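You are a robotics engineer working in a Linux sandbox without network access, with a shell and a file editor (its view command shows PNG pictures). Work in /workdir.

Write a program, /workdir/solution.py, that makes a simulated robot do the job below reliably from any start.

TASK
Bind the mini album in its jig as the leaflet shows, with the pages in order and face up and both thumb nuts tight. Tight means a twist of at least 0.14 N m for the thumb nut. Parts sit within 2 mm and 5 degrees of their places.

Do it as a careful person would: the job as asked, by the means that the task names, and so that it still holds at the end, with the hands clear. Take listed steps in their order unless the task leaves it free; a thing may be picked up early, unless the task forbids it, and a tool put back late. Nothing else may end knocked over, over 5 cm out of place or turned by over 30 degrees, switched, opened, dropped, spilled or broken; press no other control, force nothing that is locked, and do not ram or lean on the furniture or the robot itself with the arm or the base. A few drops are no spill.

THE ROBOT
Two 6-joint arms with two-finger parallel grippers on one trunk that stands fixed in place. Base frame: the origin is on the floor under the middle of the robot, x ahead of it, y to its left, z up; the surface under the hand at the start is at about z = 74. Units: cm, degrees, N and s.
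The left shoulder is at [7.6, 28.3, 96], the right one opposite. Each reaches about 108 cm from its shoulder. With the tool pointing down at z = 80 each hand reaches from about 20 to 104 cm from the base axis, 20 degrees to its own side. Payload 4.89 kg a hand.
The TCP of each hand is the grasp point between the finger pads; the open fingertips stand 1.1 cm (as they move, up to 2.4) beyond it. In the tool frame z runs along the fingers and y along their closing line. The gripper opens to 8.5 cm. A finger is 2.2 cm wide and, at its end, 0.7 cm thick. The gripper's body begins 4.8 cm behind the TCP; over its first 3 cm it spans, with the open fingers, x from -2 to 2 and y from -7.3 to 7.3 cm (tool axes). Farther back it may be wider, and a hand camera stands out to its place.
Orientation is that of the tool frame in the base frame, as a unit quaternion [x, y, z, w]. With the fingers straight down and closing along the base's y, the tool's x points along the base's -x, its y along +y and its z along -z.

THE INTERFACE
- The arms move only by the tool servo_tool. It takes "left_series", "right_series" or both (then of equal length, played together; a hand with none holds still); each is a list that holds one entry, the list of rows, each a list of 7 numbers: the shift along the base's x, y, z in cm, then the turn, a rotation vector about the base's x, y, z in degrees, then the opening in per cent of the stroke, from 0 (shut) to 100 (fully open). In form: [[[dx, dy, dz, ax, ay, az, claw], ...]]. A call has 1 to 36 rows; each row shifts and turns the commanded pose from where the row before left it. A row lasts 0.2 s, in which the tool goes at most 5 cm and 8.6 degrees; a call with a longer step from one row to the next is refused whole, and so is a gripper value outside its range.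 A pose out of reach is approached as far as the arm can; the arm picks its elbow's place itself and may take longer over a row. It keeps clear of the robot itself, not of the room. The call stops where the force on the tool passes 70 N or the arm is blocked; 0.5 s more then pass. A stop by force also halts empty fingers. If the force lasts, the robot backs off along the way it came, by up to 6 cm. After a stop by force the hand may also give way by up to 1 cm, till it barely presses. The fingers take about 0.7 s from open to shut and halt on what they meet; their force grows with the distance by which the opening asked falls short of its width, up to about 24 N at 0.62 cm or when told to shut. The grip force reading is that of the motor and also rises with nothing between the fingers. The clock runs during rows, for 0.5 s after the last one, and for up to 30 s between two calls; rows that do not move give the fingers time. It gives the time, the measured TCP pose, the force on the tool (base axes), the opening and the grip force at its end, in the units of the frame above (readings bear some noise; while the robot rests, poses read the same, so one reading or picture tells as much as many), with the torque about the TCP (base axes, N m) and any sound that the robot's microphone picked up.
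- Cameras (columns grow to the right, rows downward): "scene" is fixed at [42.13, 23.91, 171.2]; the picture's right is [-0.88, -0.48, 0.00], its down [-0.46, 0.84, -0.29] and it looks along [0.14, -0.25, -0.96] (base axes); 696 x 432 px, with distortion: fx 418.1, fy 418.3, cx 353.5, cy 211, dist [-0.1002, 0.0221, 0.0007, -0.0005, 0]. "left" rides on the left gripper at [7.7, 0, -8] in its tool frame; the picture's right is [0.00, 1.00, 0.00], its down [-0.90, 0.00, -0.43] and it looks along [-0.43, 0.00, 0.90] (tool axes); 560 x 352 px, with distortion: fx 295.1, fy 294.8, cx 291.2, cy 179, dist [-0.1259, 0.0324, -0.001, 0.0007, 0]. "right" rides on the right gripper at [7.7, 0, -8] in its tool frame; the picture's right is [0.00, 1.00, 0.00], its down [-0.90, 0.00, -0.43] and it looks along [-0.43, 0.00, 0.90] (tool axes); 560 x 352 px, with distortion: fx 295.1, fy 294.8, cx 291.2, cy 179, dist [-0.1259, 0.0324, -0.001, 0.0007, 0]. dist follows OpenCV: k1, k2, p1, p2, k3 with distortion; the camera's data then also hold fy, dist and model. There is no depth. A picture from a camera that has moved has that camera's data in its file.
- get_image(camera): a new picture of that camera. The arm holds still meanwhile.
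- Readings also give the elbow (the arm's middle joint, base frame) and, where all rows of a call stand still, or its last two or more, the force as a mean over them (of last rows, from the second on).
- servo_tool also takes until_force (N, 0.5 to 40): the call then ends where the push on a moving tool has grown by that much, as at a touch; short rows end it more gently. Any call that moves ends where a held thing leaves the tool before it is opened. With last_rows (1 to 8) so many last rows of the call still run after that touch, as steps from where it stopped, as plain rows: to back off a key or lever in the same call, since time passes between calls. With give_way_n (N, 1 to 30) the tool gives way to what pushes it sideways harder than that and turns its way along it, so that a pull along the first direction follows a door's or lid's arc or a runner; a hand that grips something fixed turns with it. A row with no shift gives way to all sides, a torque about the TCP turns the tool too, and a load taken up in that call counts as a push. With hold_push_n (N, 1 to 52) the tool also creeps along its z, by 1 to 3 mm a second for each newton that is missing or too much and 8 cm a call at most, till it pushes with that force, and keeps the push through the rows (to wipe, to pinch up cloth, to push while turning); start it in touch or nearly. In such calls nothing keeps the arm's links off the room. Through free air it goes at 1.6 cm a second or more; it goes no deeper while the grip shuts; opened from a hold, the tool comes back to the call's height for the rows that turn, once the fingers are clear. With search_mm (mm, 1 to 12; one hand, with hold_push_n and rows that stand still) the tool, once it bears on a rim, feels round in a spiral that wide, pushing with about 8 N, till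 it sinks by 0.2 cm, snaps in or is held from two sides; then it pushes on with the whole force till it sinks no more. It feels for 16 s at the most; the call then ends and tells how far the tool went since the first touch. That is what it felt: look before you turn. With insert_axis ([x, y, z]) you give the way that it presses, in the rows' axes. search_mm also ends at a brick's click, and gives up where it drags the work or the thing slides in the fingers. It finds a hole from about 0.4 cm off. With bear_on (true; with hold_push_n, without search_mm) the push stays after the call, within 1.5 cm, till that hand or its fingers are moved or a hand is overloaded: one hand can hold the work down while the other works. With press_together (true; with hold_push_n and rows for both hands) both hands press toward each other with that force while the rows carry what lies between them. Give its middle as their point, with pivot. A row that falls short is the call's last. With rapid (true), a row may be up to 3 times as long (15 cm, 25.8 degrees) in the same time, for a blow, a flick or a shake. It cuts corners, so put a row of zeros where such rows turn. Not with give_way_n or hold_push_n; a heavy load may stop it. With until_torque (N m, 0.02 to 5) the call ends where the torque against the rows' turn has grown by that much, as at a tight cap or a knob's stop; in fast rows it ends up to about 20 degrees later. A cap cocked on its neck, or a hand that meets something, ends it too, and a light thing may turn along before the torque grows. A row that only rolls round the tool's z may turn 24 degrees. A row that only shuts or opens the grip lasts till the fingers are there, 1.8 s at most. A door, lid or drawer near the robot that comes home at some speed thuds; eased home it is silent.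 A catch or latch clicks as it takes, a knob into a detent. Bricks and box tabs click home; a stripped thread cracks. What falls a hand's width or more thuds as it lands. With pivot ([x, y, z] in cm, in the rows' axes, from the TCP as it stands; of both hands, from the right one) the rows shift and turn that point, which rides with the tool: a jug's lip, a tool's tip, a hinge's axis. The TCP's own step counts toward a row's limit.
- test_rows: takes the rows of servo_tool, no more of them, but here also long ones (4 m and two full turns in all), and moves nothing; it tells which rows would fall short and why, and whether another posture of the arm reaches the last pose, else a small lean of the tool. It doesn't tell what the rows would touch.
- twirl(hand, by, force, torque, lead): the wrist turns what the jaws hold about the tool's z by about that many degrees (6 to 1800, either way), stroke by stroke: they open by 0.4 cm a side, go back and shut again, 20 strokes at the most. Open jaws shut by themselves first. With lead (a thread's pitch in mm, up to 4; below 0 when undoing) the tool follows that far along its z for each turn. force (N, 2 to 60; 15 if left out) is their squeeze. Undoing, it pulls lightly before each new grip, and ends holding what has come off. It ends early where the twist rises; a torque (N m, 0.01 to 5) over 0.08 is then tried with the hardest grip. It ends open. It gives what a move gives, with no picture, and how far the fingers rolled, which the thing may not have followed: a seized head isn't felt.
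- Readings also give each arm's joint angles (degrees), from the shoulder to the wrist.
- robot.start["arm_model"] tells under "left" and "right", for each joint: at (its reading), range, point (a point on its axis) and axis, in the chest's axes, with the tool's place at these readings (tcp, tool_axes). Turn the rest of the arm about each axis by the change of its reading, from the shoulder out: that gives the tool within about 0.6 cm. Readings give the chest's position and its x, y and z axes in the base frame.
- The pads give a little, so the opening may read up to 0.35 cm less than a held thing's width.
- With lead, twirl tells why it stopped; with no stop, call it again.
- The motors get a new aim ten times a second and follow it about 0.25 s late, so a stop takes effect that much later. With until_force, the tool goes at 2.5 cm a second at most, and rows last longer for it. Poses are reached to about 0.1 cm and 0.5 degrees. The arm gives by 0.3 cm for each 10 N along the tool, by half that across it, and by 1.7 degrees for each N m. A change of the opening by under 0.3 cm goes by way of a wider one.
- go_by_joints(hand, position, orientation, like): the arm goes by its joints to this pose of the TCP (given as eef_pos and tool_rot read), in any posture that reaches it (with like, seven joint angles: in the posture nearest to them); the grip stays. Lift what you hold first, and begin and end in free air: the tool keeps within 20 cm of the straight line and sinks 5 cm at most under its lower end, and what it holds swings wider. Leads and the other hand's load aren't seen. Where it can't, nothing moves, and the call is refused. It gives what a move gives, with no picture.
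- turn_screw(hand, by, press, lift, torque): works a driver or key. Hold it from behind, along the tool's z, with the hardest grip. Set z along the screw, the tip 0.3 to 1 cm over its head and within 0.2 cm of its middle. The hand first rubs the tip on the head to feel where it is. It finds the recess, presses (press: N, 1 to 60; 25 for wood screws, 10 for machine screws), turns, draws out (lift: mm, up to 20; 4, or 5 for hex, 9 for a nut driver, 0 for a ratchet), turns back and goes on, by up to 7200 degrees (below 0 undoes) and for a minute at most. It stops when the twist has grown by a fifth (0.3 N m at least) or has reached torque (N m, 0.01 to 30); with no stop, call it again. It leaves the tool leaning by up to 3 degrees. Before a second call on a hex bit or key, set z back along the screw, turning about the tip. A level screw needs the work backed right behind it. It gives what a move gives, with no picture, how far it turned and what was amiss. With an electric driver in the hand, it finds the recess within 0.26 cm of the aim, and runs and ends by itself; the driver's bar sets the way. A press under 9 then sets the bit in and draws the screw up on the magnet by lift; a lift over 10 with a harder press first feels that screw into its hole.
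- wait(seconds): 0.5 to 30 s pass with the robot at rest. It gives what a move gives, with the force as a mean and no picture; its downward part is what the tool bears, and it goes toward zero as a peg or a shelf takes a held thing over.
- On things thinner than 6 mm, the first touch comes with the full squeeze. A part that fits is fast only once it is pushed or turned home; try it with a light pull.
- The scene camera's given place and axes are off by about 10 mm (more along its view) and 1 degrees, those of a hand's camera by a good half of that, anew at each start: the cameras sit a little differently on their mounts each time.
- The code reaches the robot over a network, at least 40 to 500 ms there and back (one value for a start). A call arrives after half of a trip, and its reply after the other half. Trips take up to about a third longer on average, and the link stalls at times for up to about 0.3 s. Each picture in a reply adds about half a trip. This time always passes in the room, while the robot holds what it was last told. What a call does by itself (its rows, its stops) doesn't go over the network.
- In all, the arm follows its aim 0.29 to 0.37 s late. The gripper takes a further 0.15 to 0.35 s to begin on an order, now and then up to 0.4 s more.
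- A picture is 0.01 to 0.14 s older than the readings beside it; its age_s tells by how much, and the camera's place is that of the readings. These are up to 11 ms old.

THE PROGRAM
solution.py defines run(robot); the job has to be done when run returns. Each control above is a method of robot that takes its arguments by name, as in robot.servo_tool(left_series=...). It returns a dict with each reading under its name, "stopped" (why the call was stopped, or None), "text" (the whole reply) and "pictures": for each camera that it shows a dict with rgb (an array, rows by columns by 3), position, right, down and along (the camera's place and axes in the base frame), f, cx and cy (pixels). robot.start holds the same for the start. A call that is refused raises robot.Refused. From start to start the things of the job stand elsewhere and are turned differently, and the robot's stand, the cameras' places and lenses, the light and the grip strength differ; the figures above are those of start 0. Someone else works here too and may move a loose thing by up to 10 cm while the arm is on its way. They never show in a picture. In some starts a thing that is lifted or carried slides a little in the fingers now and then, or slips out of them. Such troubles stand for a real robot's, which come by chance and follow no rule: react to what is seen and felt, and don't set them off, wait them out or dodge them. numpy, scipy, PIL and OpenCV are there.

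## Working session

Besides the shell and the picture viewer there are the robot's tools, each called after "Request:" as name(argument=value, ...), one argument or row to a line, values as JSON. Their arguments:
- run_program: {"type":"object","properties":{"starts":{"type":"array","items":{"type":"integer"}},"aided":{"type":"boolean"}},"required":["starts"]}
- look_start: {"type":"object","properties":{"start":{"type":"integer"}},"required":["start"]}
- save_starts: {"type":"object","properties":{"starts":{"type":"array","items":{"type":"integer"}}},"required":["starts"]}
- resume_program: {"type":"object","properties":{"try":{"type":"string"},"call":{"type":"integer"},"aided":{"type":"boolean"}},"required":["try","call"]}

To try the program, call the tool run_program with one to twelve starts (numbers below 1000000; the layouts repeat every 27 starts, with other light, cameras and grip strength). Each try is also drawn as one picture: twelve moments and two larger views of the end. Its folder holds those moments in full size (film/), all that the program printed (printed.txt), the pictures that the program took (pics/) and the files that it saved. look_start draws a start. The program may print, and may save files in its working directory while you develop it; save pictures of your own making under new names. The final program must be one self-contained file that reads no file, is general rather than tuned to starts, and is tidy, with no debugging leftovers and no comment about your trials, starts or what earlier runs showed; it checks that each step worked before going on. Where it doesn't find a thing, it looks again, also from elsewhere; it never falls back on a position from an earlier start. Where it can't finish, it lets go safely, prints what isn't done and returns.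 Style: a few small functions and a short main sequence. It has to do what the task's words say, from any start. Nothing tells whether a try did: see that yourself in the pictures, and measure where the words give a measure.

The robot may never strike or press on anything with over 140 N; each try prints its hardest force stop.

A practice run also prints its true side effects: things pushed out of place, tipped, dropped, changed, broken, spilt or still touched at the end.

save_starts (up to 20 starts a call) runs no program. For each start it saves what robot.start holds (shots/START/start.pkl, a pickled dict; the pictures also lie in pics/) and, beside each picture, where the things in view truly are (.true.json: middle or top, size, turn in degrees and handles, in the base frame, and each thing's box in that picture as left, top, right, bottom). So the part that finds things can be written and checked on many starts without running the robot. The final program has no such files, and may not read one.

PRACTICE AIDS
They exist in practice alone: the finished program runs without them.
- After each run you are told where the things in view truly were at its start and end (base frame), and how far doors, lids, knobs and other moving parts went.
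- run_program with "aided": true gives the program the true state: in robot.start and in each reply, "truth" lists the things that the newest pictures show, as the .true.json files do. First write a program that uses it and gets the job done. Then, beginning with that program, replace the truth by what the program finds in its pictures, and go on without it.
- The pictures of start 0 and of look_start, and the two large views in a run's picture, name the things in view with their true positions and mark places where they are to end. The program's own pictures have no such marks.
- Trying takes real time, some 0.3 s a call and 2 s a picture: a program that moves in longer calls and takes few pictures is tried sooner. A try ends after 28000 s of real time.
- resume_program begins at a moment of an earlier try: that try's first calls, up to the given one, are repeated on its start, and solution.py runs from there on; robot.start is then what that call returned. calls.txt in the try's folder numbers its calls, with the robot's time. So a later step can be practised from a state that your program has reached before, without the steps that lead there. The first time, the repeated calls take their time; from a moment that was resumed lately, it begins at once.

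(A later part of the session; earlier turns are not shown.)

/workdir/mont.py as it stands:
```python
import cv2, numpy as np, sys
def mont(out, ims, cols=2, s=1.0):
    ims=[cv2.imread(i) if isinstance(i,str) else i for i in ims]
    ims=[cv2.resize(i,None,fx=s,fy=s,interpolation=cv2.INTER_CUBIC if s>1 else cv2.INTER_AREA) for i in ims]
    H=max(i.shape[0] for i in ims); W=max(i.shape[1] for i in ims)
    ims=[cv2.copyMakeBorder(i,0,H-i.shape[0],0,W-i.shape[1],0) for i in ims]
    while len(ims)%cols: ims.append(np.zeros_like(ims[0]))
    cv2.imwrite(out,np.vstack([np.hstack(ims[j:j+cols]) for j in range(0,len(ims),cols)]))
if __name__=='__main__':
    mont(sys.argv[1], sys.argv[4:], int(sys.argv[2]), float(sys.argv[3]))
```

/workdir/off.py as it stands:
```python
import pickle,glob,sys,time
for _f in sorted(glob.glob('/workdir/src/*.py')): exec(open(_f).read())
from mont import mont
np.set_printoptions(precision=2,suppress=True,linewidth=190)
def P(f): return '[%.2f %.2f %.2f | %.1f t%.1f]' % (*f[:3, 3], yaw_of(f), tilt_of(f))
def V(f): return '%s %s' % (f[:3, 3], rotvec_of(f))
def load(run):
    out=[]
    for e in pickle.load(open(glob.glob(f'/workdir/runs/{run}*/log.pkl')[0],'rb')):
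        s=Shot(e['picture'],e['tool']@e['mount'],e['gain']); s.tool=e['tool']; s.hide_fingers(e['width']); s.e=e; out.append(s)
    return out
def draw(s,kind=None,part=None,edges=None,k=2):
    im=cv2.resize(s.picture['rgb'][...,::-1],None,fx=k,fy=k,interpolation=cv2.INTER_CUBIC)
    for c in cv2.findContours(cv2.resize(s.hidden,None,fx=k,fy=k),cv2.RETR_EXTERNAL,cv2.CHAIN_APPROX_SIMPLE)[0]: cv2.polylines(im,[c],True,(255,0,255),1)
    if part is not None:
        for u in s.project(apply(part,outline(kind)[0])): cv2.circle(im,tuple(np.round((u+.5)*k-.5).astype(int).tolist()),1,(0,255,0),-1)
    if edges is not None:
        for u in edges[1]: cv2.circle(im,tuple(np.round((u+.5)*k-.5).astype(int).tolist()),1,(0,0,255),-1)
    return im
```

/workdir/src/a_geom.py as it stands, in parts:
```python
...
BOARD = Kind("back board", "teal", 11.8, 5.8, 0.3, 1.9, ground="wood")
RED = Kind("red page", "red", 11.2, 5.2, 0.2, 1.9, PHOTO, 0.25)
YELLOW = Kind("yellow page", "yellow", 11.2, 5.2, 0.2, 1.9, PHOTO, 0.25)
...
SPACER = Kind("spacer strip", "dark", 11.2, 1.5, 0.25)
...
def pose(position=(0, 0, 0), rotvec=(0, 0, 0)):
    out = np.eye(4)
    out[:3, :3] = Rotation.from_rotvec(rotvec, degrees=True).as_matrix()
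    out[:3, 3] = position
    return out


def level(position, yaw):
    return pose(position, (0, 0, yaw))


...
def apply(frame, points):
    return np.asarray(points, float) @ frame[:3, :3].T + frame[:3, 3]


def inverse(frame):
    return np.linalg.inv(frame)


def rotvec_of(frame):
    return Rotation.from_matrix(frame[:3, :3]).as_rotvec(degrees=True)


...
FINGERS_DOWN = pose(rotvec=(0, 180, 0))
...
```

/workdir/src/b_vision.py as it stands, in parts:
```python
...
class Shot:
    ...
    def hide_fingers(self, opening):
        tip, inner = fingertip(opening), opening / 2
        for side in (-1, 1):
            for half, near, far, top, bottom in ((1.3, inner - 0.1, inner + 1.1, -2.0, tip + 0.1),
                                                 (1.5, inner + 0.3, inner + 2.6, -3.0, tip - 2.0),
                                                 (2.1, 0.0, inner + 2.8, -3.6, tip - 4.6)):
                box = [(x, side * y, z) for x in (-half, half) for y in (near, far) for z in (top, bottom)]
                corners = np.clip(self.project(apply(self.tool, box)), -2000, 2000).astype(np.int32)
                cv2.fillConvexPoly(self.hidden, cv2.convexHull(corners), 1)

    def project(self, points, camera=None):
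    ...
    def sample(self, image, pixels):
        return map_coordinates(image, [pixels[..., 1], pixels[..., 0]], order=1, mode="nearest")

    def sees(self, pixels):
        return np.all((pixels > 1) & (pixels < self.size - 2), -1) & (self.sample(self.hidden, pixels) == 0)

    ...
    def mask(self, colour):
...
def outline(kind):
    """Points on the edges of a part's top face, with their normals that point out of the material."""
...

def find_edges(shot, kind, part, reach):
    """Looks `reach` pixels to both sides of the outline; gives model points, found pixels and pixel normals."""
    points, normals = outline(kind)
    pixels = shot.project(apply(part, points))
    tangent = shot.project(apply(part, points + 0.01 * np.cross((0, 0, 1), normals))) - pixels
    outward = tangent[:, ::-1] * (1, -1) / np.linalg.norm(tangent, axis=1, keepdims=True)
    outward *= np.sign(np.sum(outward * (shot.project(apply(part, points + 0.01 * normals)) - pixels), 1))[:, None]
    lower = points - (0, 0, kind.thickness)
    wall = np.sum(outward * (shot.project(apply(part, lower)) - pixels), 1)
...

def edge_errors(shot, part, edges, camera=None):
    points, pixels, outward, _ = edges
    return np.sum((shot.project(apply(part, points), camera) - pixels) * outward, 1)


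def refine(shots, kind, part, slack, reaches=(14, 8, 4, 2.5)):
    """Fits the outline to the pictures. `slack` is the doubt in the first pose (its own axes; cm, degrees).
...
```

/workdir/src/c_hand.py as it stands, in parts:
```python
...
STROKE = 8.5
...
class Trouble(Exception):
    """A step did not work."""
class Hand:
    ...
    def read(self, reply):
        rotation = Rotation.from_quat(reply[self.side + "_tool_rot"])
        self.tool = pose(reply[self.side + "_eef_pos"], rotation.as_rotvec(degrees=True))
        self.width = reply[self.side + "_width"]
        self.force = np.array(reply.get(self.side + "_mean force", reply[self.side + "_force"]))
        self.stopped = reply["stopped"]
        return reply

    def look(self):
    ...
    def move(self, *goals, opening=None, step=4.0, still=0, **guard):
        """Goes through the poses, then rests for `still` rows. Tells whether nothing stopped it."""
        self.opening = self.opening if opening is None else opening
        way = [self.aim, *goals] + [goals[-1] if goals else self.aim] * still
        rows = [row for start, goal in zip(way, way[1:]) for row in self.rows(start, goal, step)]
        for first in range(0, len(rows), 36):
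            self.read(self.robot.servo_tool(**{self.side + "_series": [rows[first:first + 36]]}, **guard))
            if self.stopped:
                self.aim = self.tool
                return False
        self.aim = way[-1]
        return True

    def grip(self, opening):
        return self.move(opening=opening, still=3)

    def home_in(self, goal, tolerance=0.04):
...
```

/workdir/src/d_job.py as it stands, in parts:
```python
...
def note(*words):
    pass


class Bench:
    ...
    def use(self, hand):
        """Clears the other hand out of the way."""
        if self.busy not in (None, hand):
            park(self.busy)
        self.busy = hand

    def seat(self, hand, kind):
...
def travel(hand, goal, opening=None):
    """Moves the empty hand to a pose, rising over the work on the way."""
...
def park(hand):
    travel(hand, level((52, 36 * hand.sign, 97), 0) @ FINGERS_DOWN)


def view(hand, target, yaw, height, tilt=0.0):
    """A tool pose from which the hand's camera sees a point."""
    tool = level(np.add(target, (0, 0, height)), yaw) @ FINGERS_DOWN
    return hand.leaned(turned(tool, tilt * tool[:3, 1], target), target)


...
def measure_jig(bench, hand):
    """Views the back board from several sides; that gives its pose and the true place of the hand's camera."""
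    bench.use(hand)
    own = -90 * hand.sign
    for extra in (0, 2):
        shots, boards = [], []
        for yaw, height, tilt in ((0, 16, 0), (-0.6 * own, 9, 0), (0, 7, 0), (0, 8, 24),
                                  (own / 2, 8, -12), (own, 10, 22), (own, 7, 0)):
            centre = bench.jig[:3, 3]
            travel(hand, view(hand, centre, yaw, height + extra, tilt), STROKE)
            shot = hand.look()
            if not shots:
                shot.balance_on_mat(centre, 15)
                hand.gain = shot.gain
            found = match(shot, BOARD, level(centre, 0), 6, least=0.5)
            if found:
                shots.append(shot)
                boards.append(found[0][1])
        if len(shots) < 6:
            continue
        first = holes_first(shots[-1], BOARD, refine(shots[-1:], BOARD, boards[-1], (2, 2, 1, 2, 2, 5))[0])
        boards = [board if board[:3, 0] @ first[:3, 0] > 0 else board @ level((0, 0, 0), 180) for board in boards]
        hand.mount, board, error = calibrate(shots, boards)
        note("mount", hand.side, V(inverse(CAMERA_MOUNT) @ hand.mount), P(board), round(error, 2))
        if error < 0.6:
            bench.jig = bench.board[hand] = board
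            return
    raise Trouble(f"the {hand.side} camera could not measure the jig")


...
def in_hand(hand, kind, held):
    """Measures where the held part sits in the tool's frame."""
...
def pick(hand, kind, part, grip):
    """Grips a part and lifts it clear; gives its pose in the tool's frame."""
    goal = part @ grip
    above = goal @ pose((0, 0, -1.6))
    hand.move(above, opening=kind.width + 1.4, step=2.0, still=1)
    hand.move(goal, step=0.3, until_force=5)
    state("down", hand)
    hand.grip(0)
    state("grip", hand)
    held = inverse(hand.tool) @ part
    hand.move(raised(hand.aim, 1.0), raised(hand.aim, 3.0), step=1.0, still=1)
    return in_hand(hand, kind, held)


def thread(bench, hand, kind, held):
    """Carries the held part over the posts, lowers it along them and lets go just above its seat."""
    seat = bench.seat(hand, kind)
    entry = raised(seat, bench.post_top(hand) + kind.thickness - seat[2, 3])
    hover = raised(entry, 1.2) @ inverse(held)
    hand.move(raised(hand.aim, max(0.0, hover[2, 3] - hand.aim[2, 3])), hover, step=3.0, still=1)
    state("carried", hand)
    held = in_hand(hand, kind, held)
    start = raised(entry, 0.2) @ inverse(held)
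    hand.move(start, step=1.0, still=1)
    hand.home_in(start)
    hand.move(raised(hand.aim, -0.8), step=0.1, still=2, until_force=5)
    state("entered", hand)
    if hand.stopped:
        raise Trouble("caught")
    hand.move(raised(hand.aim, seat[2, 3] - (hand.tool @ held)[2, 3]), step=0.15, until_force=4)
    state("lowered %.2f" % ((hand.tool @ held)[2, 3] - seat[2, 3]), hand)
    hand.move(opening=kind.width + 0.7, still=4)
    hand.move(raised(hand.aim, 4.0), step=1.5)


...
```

View /workdir/my/a.png

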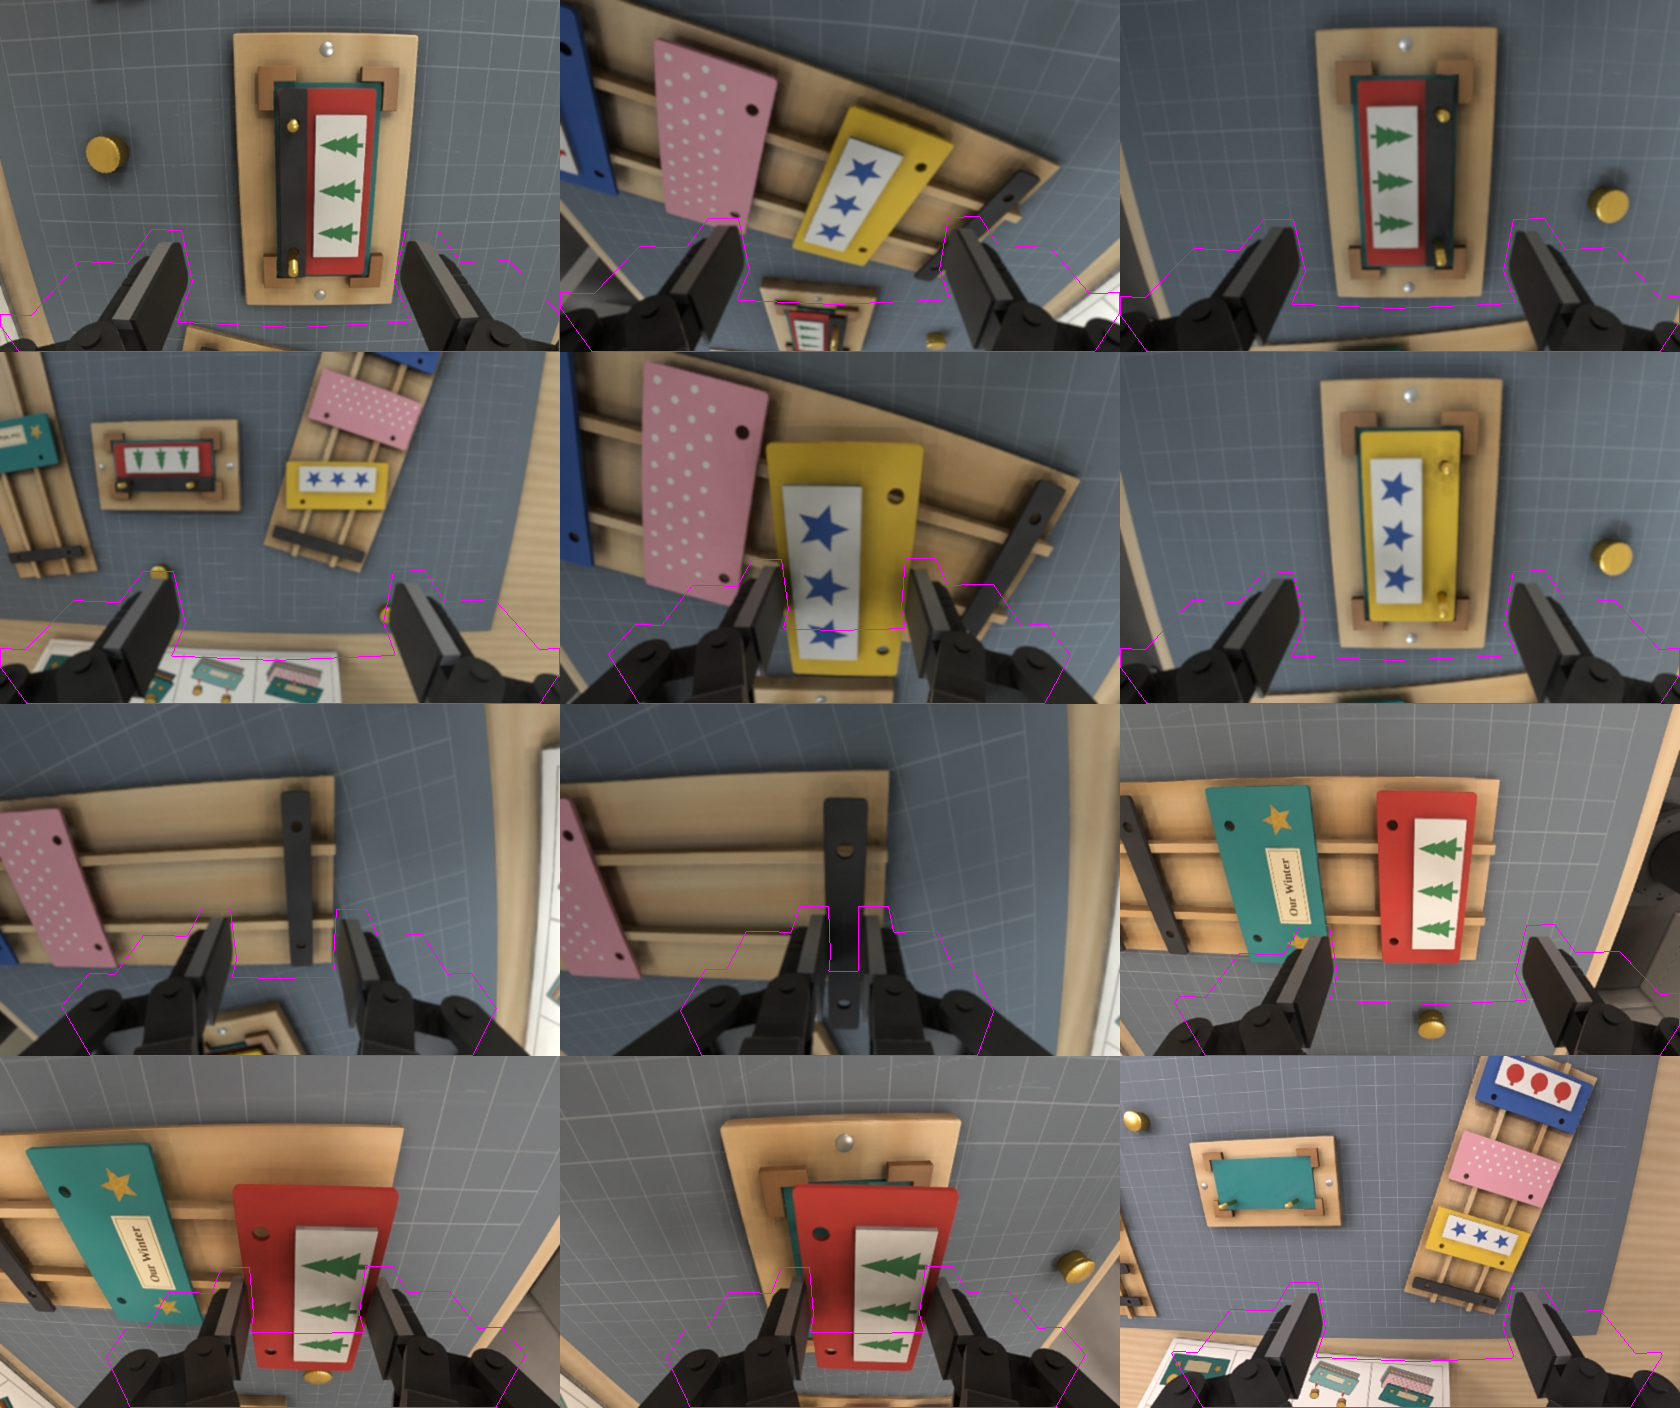

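```bash
cd /workdir; cat > /tmp/g.py <<'E'
exec(open('off.py').read())
S=load('006_start0')
for i in list(range(0,8))+list(range(24,30)): print(i,S[i].e['who'],S[i].e['side'],P(S[i].tool@FINGERS_DOWN))
E
python3 /tmp/g.py; sed -n 68,84p runs/006_start0/calls.txt | tr '\n' ';'
```

```text
0 measure_jig left [67.07 -2.53 91.45 | -0.0 t0.0]
1 measure_jig left [67.09 -2.56 84.39 | 53.7 t0.4]
2 measure_jig left [67.04 -2.53 82.44 | -0.2 t0.2]
3 measure_jig left [70.24 -2.57 82.73 | -0.3 t23.7]
4 measure_jig left [65.84 -1.24 83.25 | -45.0 t12.3]
5 measure_jig left [66.40 -3.68 83.96 | -66.8 t7.3]
6 measure_jig left [66.46 0.11 81.73 | -65.8 t16.2]
7 overview left [69.18 17.65 96.27 | 23.6 t7.3]
24 is_seated right [67.94 -0.86 82.95 | 90.3 t10.2]
25 close_look left [67.94 20.67 81.20 | -85.7 t16.2]
26 is_seated left [66.15 -3.21 83.01 | -91.4 t10.1]
27 overview left [70.25 12.21 99.01 | -0.0 t10.2]
28 close_look left [68.17 17.43 82.47 | -89.9 t0.3]
29 in_hand left [68.05 17.27 79.87 | -91.0 t0.1]
68 101.9 s servo_tool;69 102.9 s servo_tool;70 105.6 s servo_tool;71 107.4 s servo_tool;72 109.2 s servo_tool;73 110.5 s servo_tool;74 112.4 s servo_tool;75 112.5 s get_image;76 116.0 s servo_tool;77 120.1 s servo_tool;78 120.1 s get_image;79 121.7 s servo_tool;80 122.9 s servo_tool;81 125.2 s servo_tool;82 126.7 s servo_tool;83 128.9 s servo_tool;84 129.0 s get_image;
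```

```bash
cd /workdir; python3 - <<'E'
s=open('src/b_vision.py').read()
s=s.replace('''((1.3, inner - 0.1, inner + 1.1, -2.0, tip + 0.1),
                                                 (1.5, inner + 0.3, inner + 2.6, -3.0, tip - 2.0),
                                                 (2.1, 0.0, inner + 2.8, -3.6, tip - 4.6)):''','''((1.2, inner - 0.03, inner + 0.9, tip - 4.2, tip + 0.05),
                                                 (1.4, inner + 0.4, inner + 2.0, tip - 5.0, tip - 2.5),
                                                 (1.9, inner + 0.7, inner + 3.0, tip - 6.0, tip - 4.6)):''')
open('src/b_vision.py','w').write(s)
E
cat > /tmp/g.py <<'E'
exec(open('off.py').read())
S=load('006_start0'); T=load('006_start23'); U=load('005')
ims=[]
for s,k,z in ((S[18],RED,1.43),(S[19],RED,1.43),(S[22],SPACER,1.79),(S[23],SPACER,1.79),(S[29],YELLOW,1.6),(S[30],YELLOW,1.6),(S[33],SPACER,1.8),(S[34],SPACER,1.8),(T[-2],RED,1.3),(T[-1],RED,1.3),(U[8],RED,1.48)):
    G=level((0,0,0),180 if s.e['side']=='right' else 0)@FINGERS_DOWN
    if s in T: G=pose(rotvec=(0,12,0))@G
    h=pose((0,0,z))@inverse(G)
    p,q=refine([s],k,s.tool@h,(.7,.3,.4,8,8,2))
    e=find_edges(s,k,p,2.5); r=edge_errors(s,p,e)
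    print(k.name,V(inverse(s.tool@h)@p),round(q,2),len(r),np.median(abs(r)).round(2),np.median(r).round(2))
    ims.append(draw(s,k,p,e,2)[100:,300:900])
mont('my/a.png',[ims[i] for i in (0,3,5,7,9,10)],3,1)
E
python3 /tmp/g.py
```

```text
red page [0.03 0.02 0.05] [-0.42 -0.01  0.46] 0.82 49 0.09 -0.01
red page [0.04 0.01 0.05] [-0.06  0.01  0.49] 0.8 47 0.14 0.01
spacer strip [0.02 0.02 0.03] [-0.03  0.    0.15] 0.87 52 0.08 0.02
spacer strip [0.05 0.02 0.1 ] [-0.04 -0.59  0.23] 0.85 51 0.13 -0.02
yellow page [-0.29  0.01 -0.19] [ 0.73 -0.1  -1.23] 0.81 48 0.13 -0.05
yellow page [-0.26 -0.01 -0.18] [ 3.52 -0.49 -1.26] 0.77 46 0.21 -0.0
spacer strip [-0.16  0.02 -0.03] [ 1.12 -0.72 -1.56] 0.82 49 0.08 0.01
spacer strip [-0.28  0.02  0.41] [-0.37  2.48 -1.21] 0.68 44 0.14 -0.04
red page [-0.15 -0.03 -0.02] [-2.01 -0.24 -0.43] 0.76 47 0.12 0.01
red page [-0.15 -0.03 -0.02] [-2.11 -0.32 -0.42] 0.78 45 0.07 -0.01
red page [-0.09 -0.   -0.01] [0.24 0.24 0.17] 0.84 48 0.12 -0.04
```

View /workdir/my/a.png

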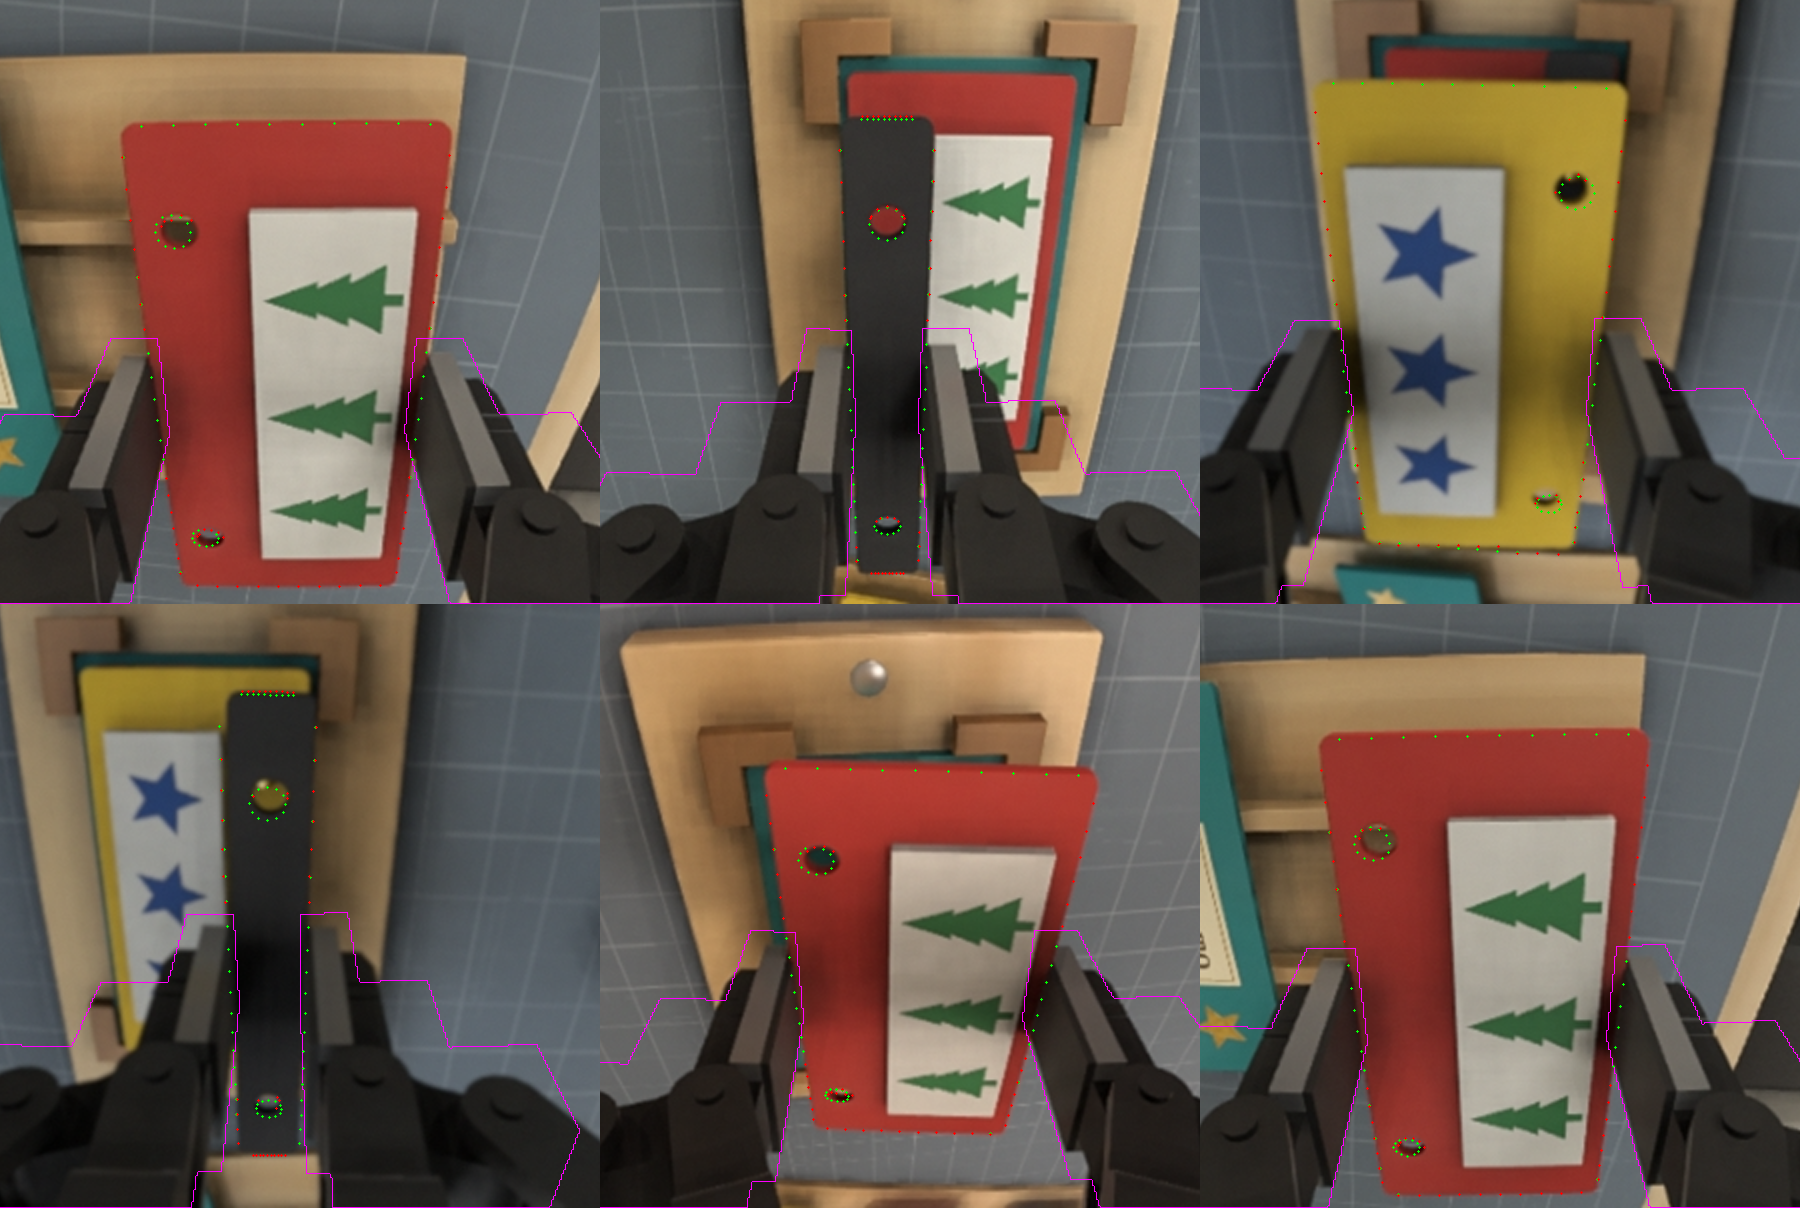

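```bash
cd /workdir; python3 - <<'E'
s=open('src/a_geom.py').read()
s=s.replace('11.2, 5.2, 0.2, 1.9','11.2, 5.2, 0.2, 1.85')
open('src/a_geom.py','w').write(s)
s=open('src/b_vision.py').read()
a=s.index('def find_edges'); b=s.index('def edge_errors')
s=s[:a]+'''def likeness(shot, kind, part, colours):
    """How much colours resemble the part as this picture shows it, from 0 to 1."""
    points, normals = outline(kind)
    pixels = shot.project(apply(part, points - 0.3 * normals))
    pixels = pixels[shot.sees(pixels) & (shot.sample(shot.mask(kind.colour), pixels) > 0.9)]
    if len(pixels) < 5:
        return np.zeros(colours.shape[:-1])
    own = np.median(shot.colours(pixels), 0)
    scale = np.maximum(colours @ own / (own @ own), 1e-3)
    tint = np.linalg.norm(colours - scale[..., None] * own, axis=-1) / (0.1 * scale * np.linalg.norm(own) + 6)
    return np.exp(-tint ** 2 - (np.log(scale) / 0.55) ** 2)


def visible_outline(shot, kind, part, widest_wall):
    """The outline's points that show as a clean edge, with their pixels and their normals in the picture."""
    points, normals = outline(kind)
    pixels = shot.project(apply(part, points))
    tangent = shot.project(apply(part, points + 0.01 * np.cross((0, 0, 1), normals))) - pixels
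    outward = tangent[:, ::-1] * (1, -1) / np.linalg.norm(tangent, axis=1, keepdims=True)
    outward *= np.sign(np.sum(outward * (shot.project(apply(part, points + 0.01 * normals)) - pixels), 1))[:, None]
    lower = points - (0, 0, kind.thickness)
    lower_pixels = shot.project(apply(part, lower))
    wall = np.sum(outward * (lower_pixels - pixels), 1)
    usable = wall < widest_wall
    if kind is SPACER:  # its walls are as dark as its top, so their lower edge is what shows
        on_rim = (abs(points[:, 0]) < kind.length / 2) & (abs(points[:, 1]) < kind.width / 2)
        usable |= ~on_rim | (wall > 0.8 * wall[on_rim].max())
        points, pixels = np.where(wall[:, None] > 0, lower, points), np.where(wall[:, None] > 0, lower_pixels, pixels)
    usable &= shot.sees(pixels)
    return points[usable], pixels[usable], outward[usable]


def find_edges(shot, kind, part, reach):
    """Looks `reach` pixels to both sides of the outline.

    Gives the model's points, the pixels found for them, their normals and how many were looked for."""
    points, pixels, outward = visible_outline(shot, kind, part, 0.35 if reach < 6 else 5.0)
    steps = np.arange(-reach - 3, reach + 3.01, 0.25)
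    lines = pixels[:, None] + steps[None, :, None] * outward[:, None]
    colours = shot.colours(lines)
    slope = 4 * np.linalg.norm(gaussian_filter1d(colours, 3, axis=1, order=1), axis=2)
    own, seen = likeness(shot, kind, part, colours), shot.sees(lines)
    middle, before, after = slope[:, 12:-12], slope[:, 11:-13], slope[:, 13:-11]
    merit = np.sqrt(middle) * own[:, :-24] * (1 - 0.9 * own[:, 24:])
    merit *= (middle >= before) & (middle > after) & (middle > 2.5) & seen[:, :-24] & seen[:, 24:]
    at = np.arange(len(points)), merit.argmax(1)
    bend = np.minimum(before[at] - 2 * middle[at] + after[at], -1e-6)
    offset = steps[12:-12][at[1]] + 0.125 * (before[at] - after[at]) / bend
    good = merit[at] > 0.35
    return points[good], (pixels + offset[:, None] * outward)[good], outward[good], len(points)


'''+s[b:]
s=s.replace('''    def sees(self, pixels):''','''    def colours(self, pixels):
        return np.stack([self.sample(self.rgb[..., channel], pixels) for channel in range(3)], -1)

    def sees(self, pixels):''')
open('src/b_vision.py','w').write(s)
s=open('src/c_hand.py').read()
s=s.replace('''            if self.stopped:
                self.aim = self.tool
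                return False
        self.aim = way[-1]
        return True
''','''            if self.stopped:
                break
        miss = inverse(way[-1]) @ self.tool
        if not self.stopped and (np.linalg.norm(miss[:3, 3]) > 1.2 or np.linalg.norm(rotvec_of(miss)) > 3):
            self.stopped = "it fell short"
            note("SHORT", self.text[-400:])
        self.aim = self.tool if self.stopped else way[-1]
        return not self.stopped
''').replace('''        self.stopped = reply["stopped"]
''','''        self.stopped = reply["stopped"]
        self.text = reply["text"]
''')
open('src/c_hand.py','w').write(s)
s=open('src/d_job.py').read()
s=s.replace('''        if self.busy not in (None, hand):
            park(self.busy)
        self.busy = hand
''','''        if self.busy is not hand:
            park(self.hands[self.hands[0] is hand])
        self.busy = hand
''')
s=s.replace('''        for yaw, height, tilt in ((0, 16, 0), (-0.6 * own, 9, 0), (0, 7, 0), (0, 8, 24),
                                  (own / 2, 8, -12), (own, 10, 22), (own, 7, 0)):
            centre = bench.jig[:3, 3]
            travel(hand, view(hand, centre, yaw, height + extra, tilt), STROKE)
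''','''        for aside, yaw, height, tilt in ((12, 0, 15, 8), (-5, 0, 10, 0), (0, -0.7 * own, 8, 0), (0, 0, 8, 24),
                                         (5, 0, 7, 0), (0, own / 2, 8, -12), (0, own, 10, 22), (0, own, 7, 0)):
            centre = bench.jig[:3, 3]
            travel(hand, view(hand, centre + (0, aside * hand.sign, 0), yaw, height + extra, tilt), STROKE)
''').replace("if len(shots) < 6:","if len(shots) < 7:")
s=s.replace('''    hand.move(above, opening=kind.width + 1.4, step=2.0, still=1)
''','''    if not hand.move(above, opening=kind.width + 1.4, step=2.0, still=1):
        raise Trouble("stopped")
''')
s=s.replace('''    held = in_hand(hand, kind, held)
    start''','''    held = in_hand(hand, kind, held)
    start''').replace("step=0.15, until_force=4)","step=0.15, until_force=6)").replace("still=2, until_force=5)","still=2, until_force=7)")
open('src/d_job.py','w').write(s)
E
python3 /tmp/g.py
```

```text
red page [0.04 0.02 0.05] [-0.37  0.05  0.45] 0.86 50 0.12 -0.02
red page [0.04 0.01 0.05] [-0.14  0.05  0.47] 0.9 48 0.13 0.02
spacer strip [0.02 0.02 0.04] [ 0.13 -0.01  0.14] 0.83 53 0.08 0.03
spacer strip [0.05 0.02 0.1 ] [ 0.13 -0.61  0.23] 0.84 53 0.14 -0.01
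yellow page [-0.29  0.01 -0.19] [ 0.78 -0.1  -1.23] 0.88 50 0.18 -0.06
yellow page [-0.26  0.02 -0.23] [ 0.33 -0.2  -1.33] 0.83 49 0.22 -0.04
spacer strip [-0.17  0.02 -0.03] [ 1.45 -0.69 -1.54] 0.79 52 0.1 0.02
spacer strip [-0.15  0.03 -0.05] [-0.91 -1.19 -1.54] 0.77 50 0.11 0.01
red page [-0.14 -0.03 -0.02] [-1.9  -0.19 -0.44] 0.86 47 0.11 0.0
red page [-0.14 -0.03 -0.02] [-2.   -0.28 -0.42] 0.88 47 0.1 0.01
red page [-0.06 -0.   -0.01] [0.25 0.38 0.17] 0.92 50 0.09 -0.01
```

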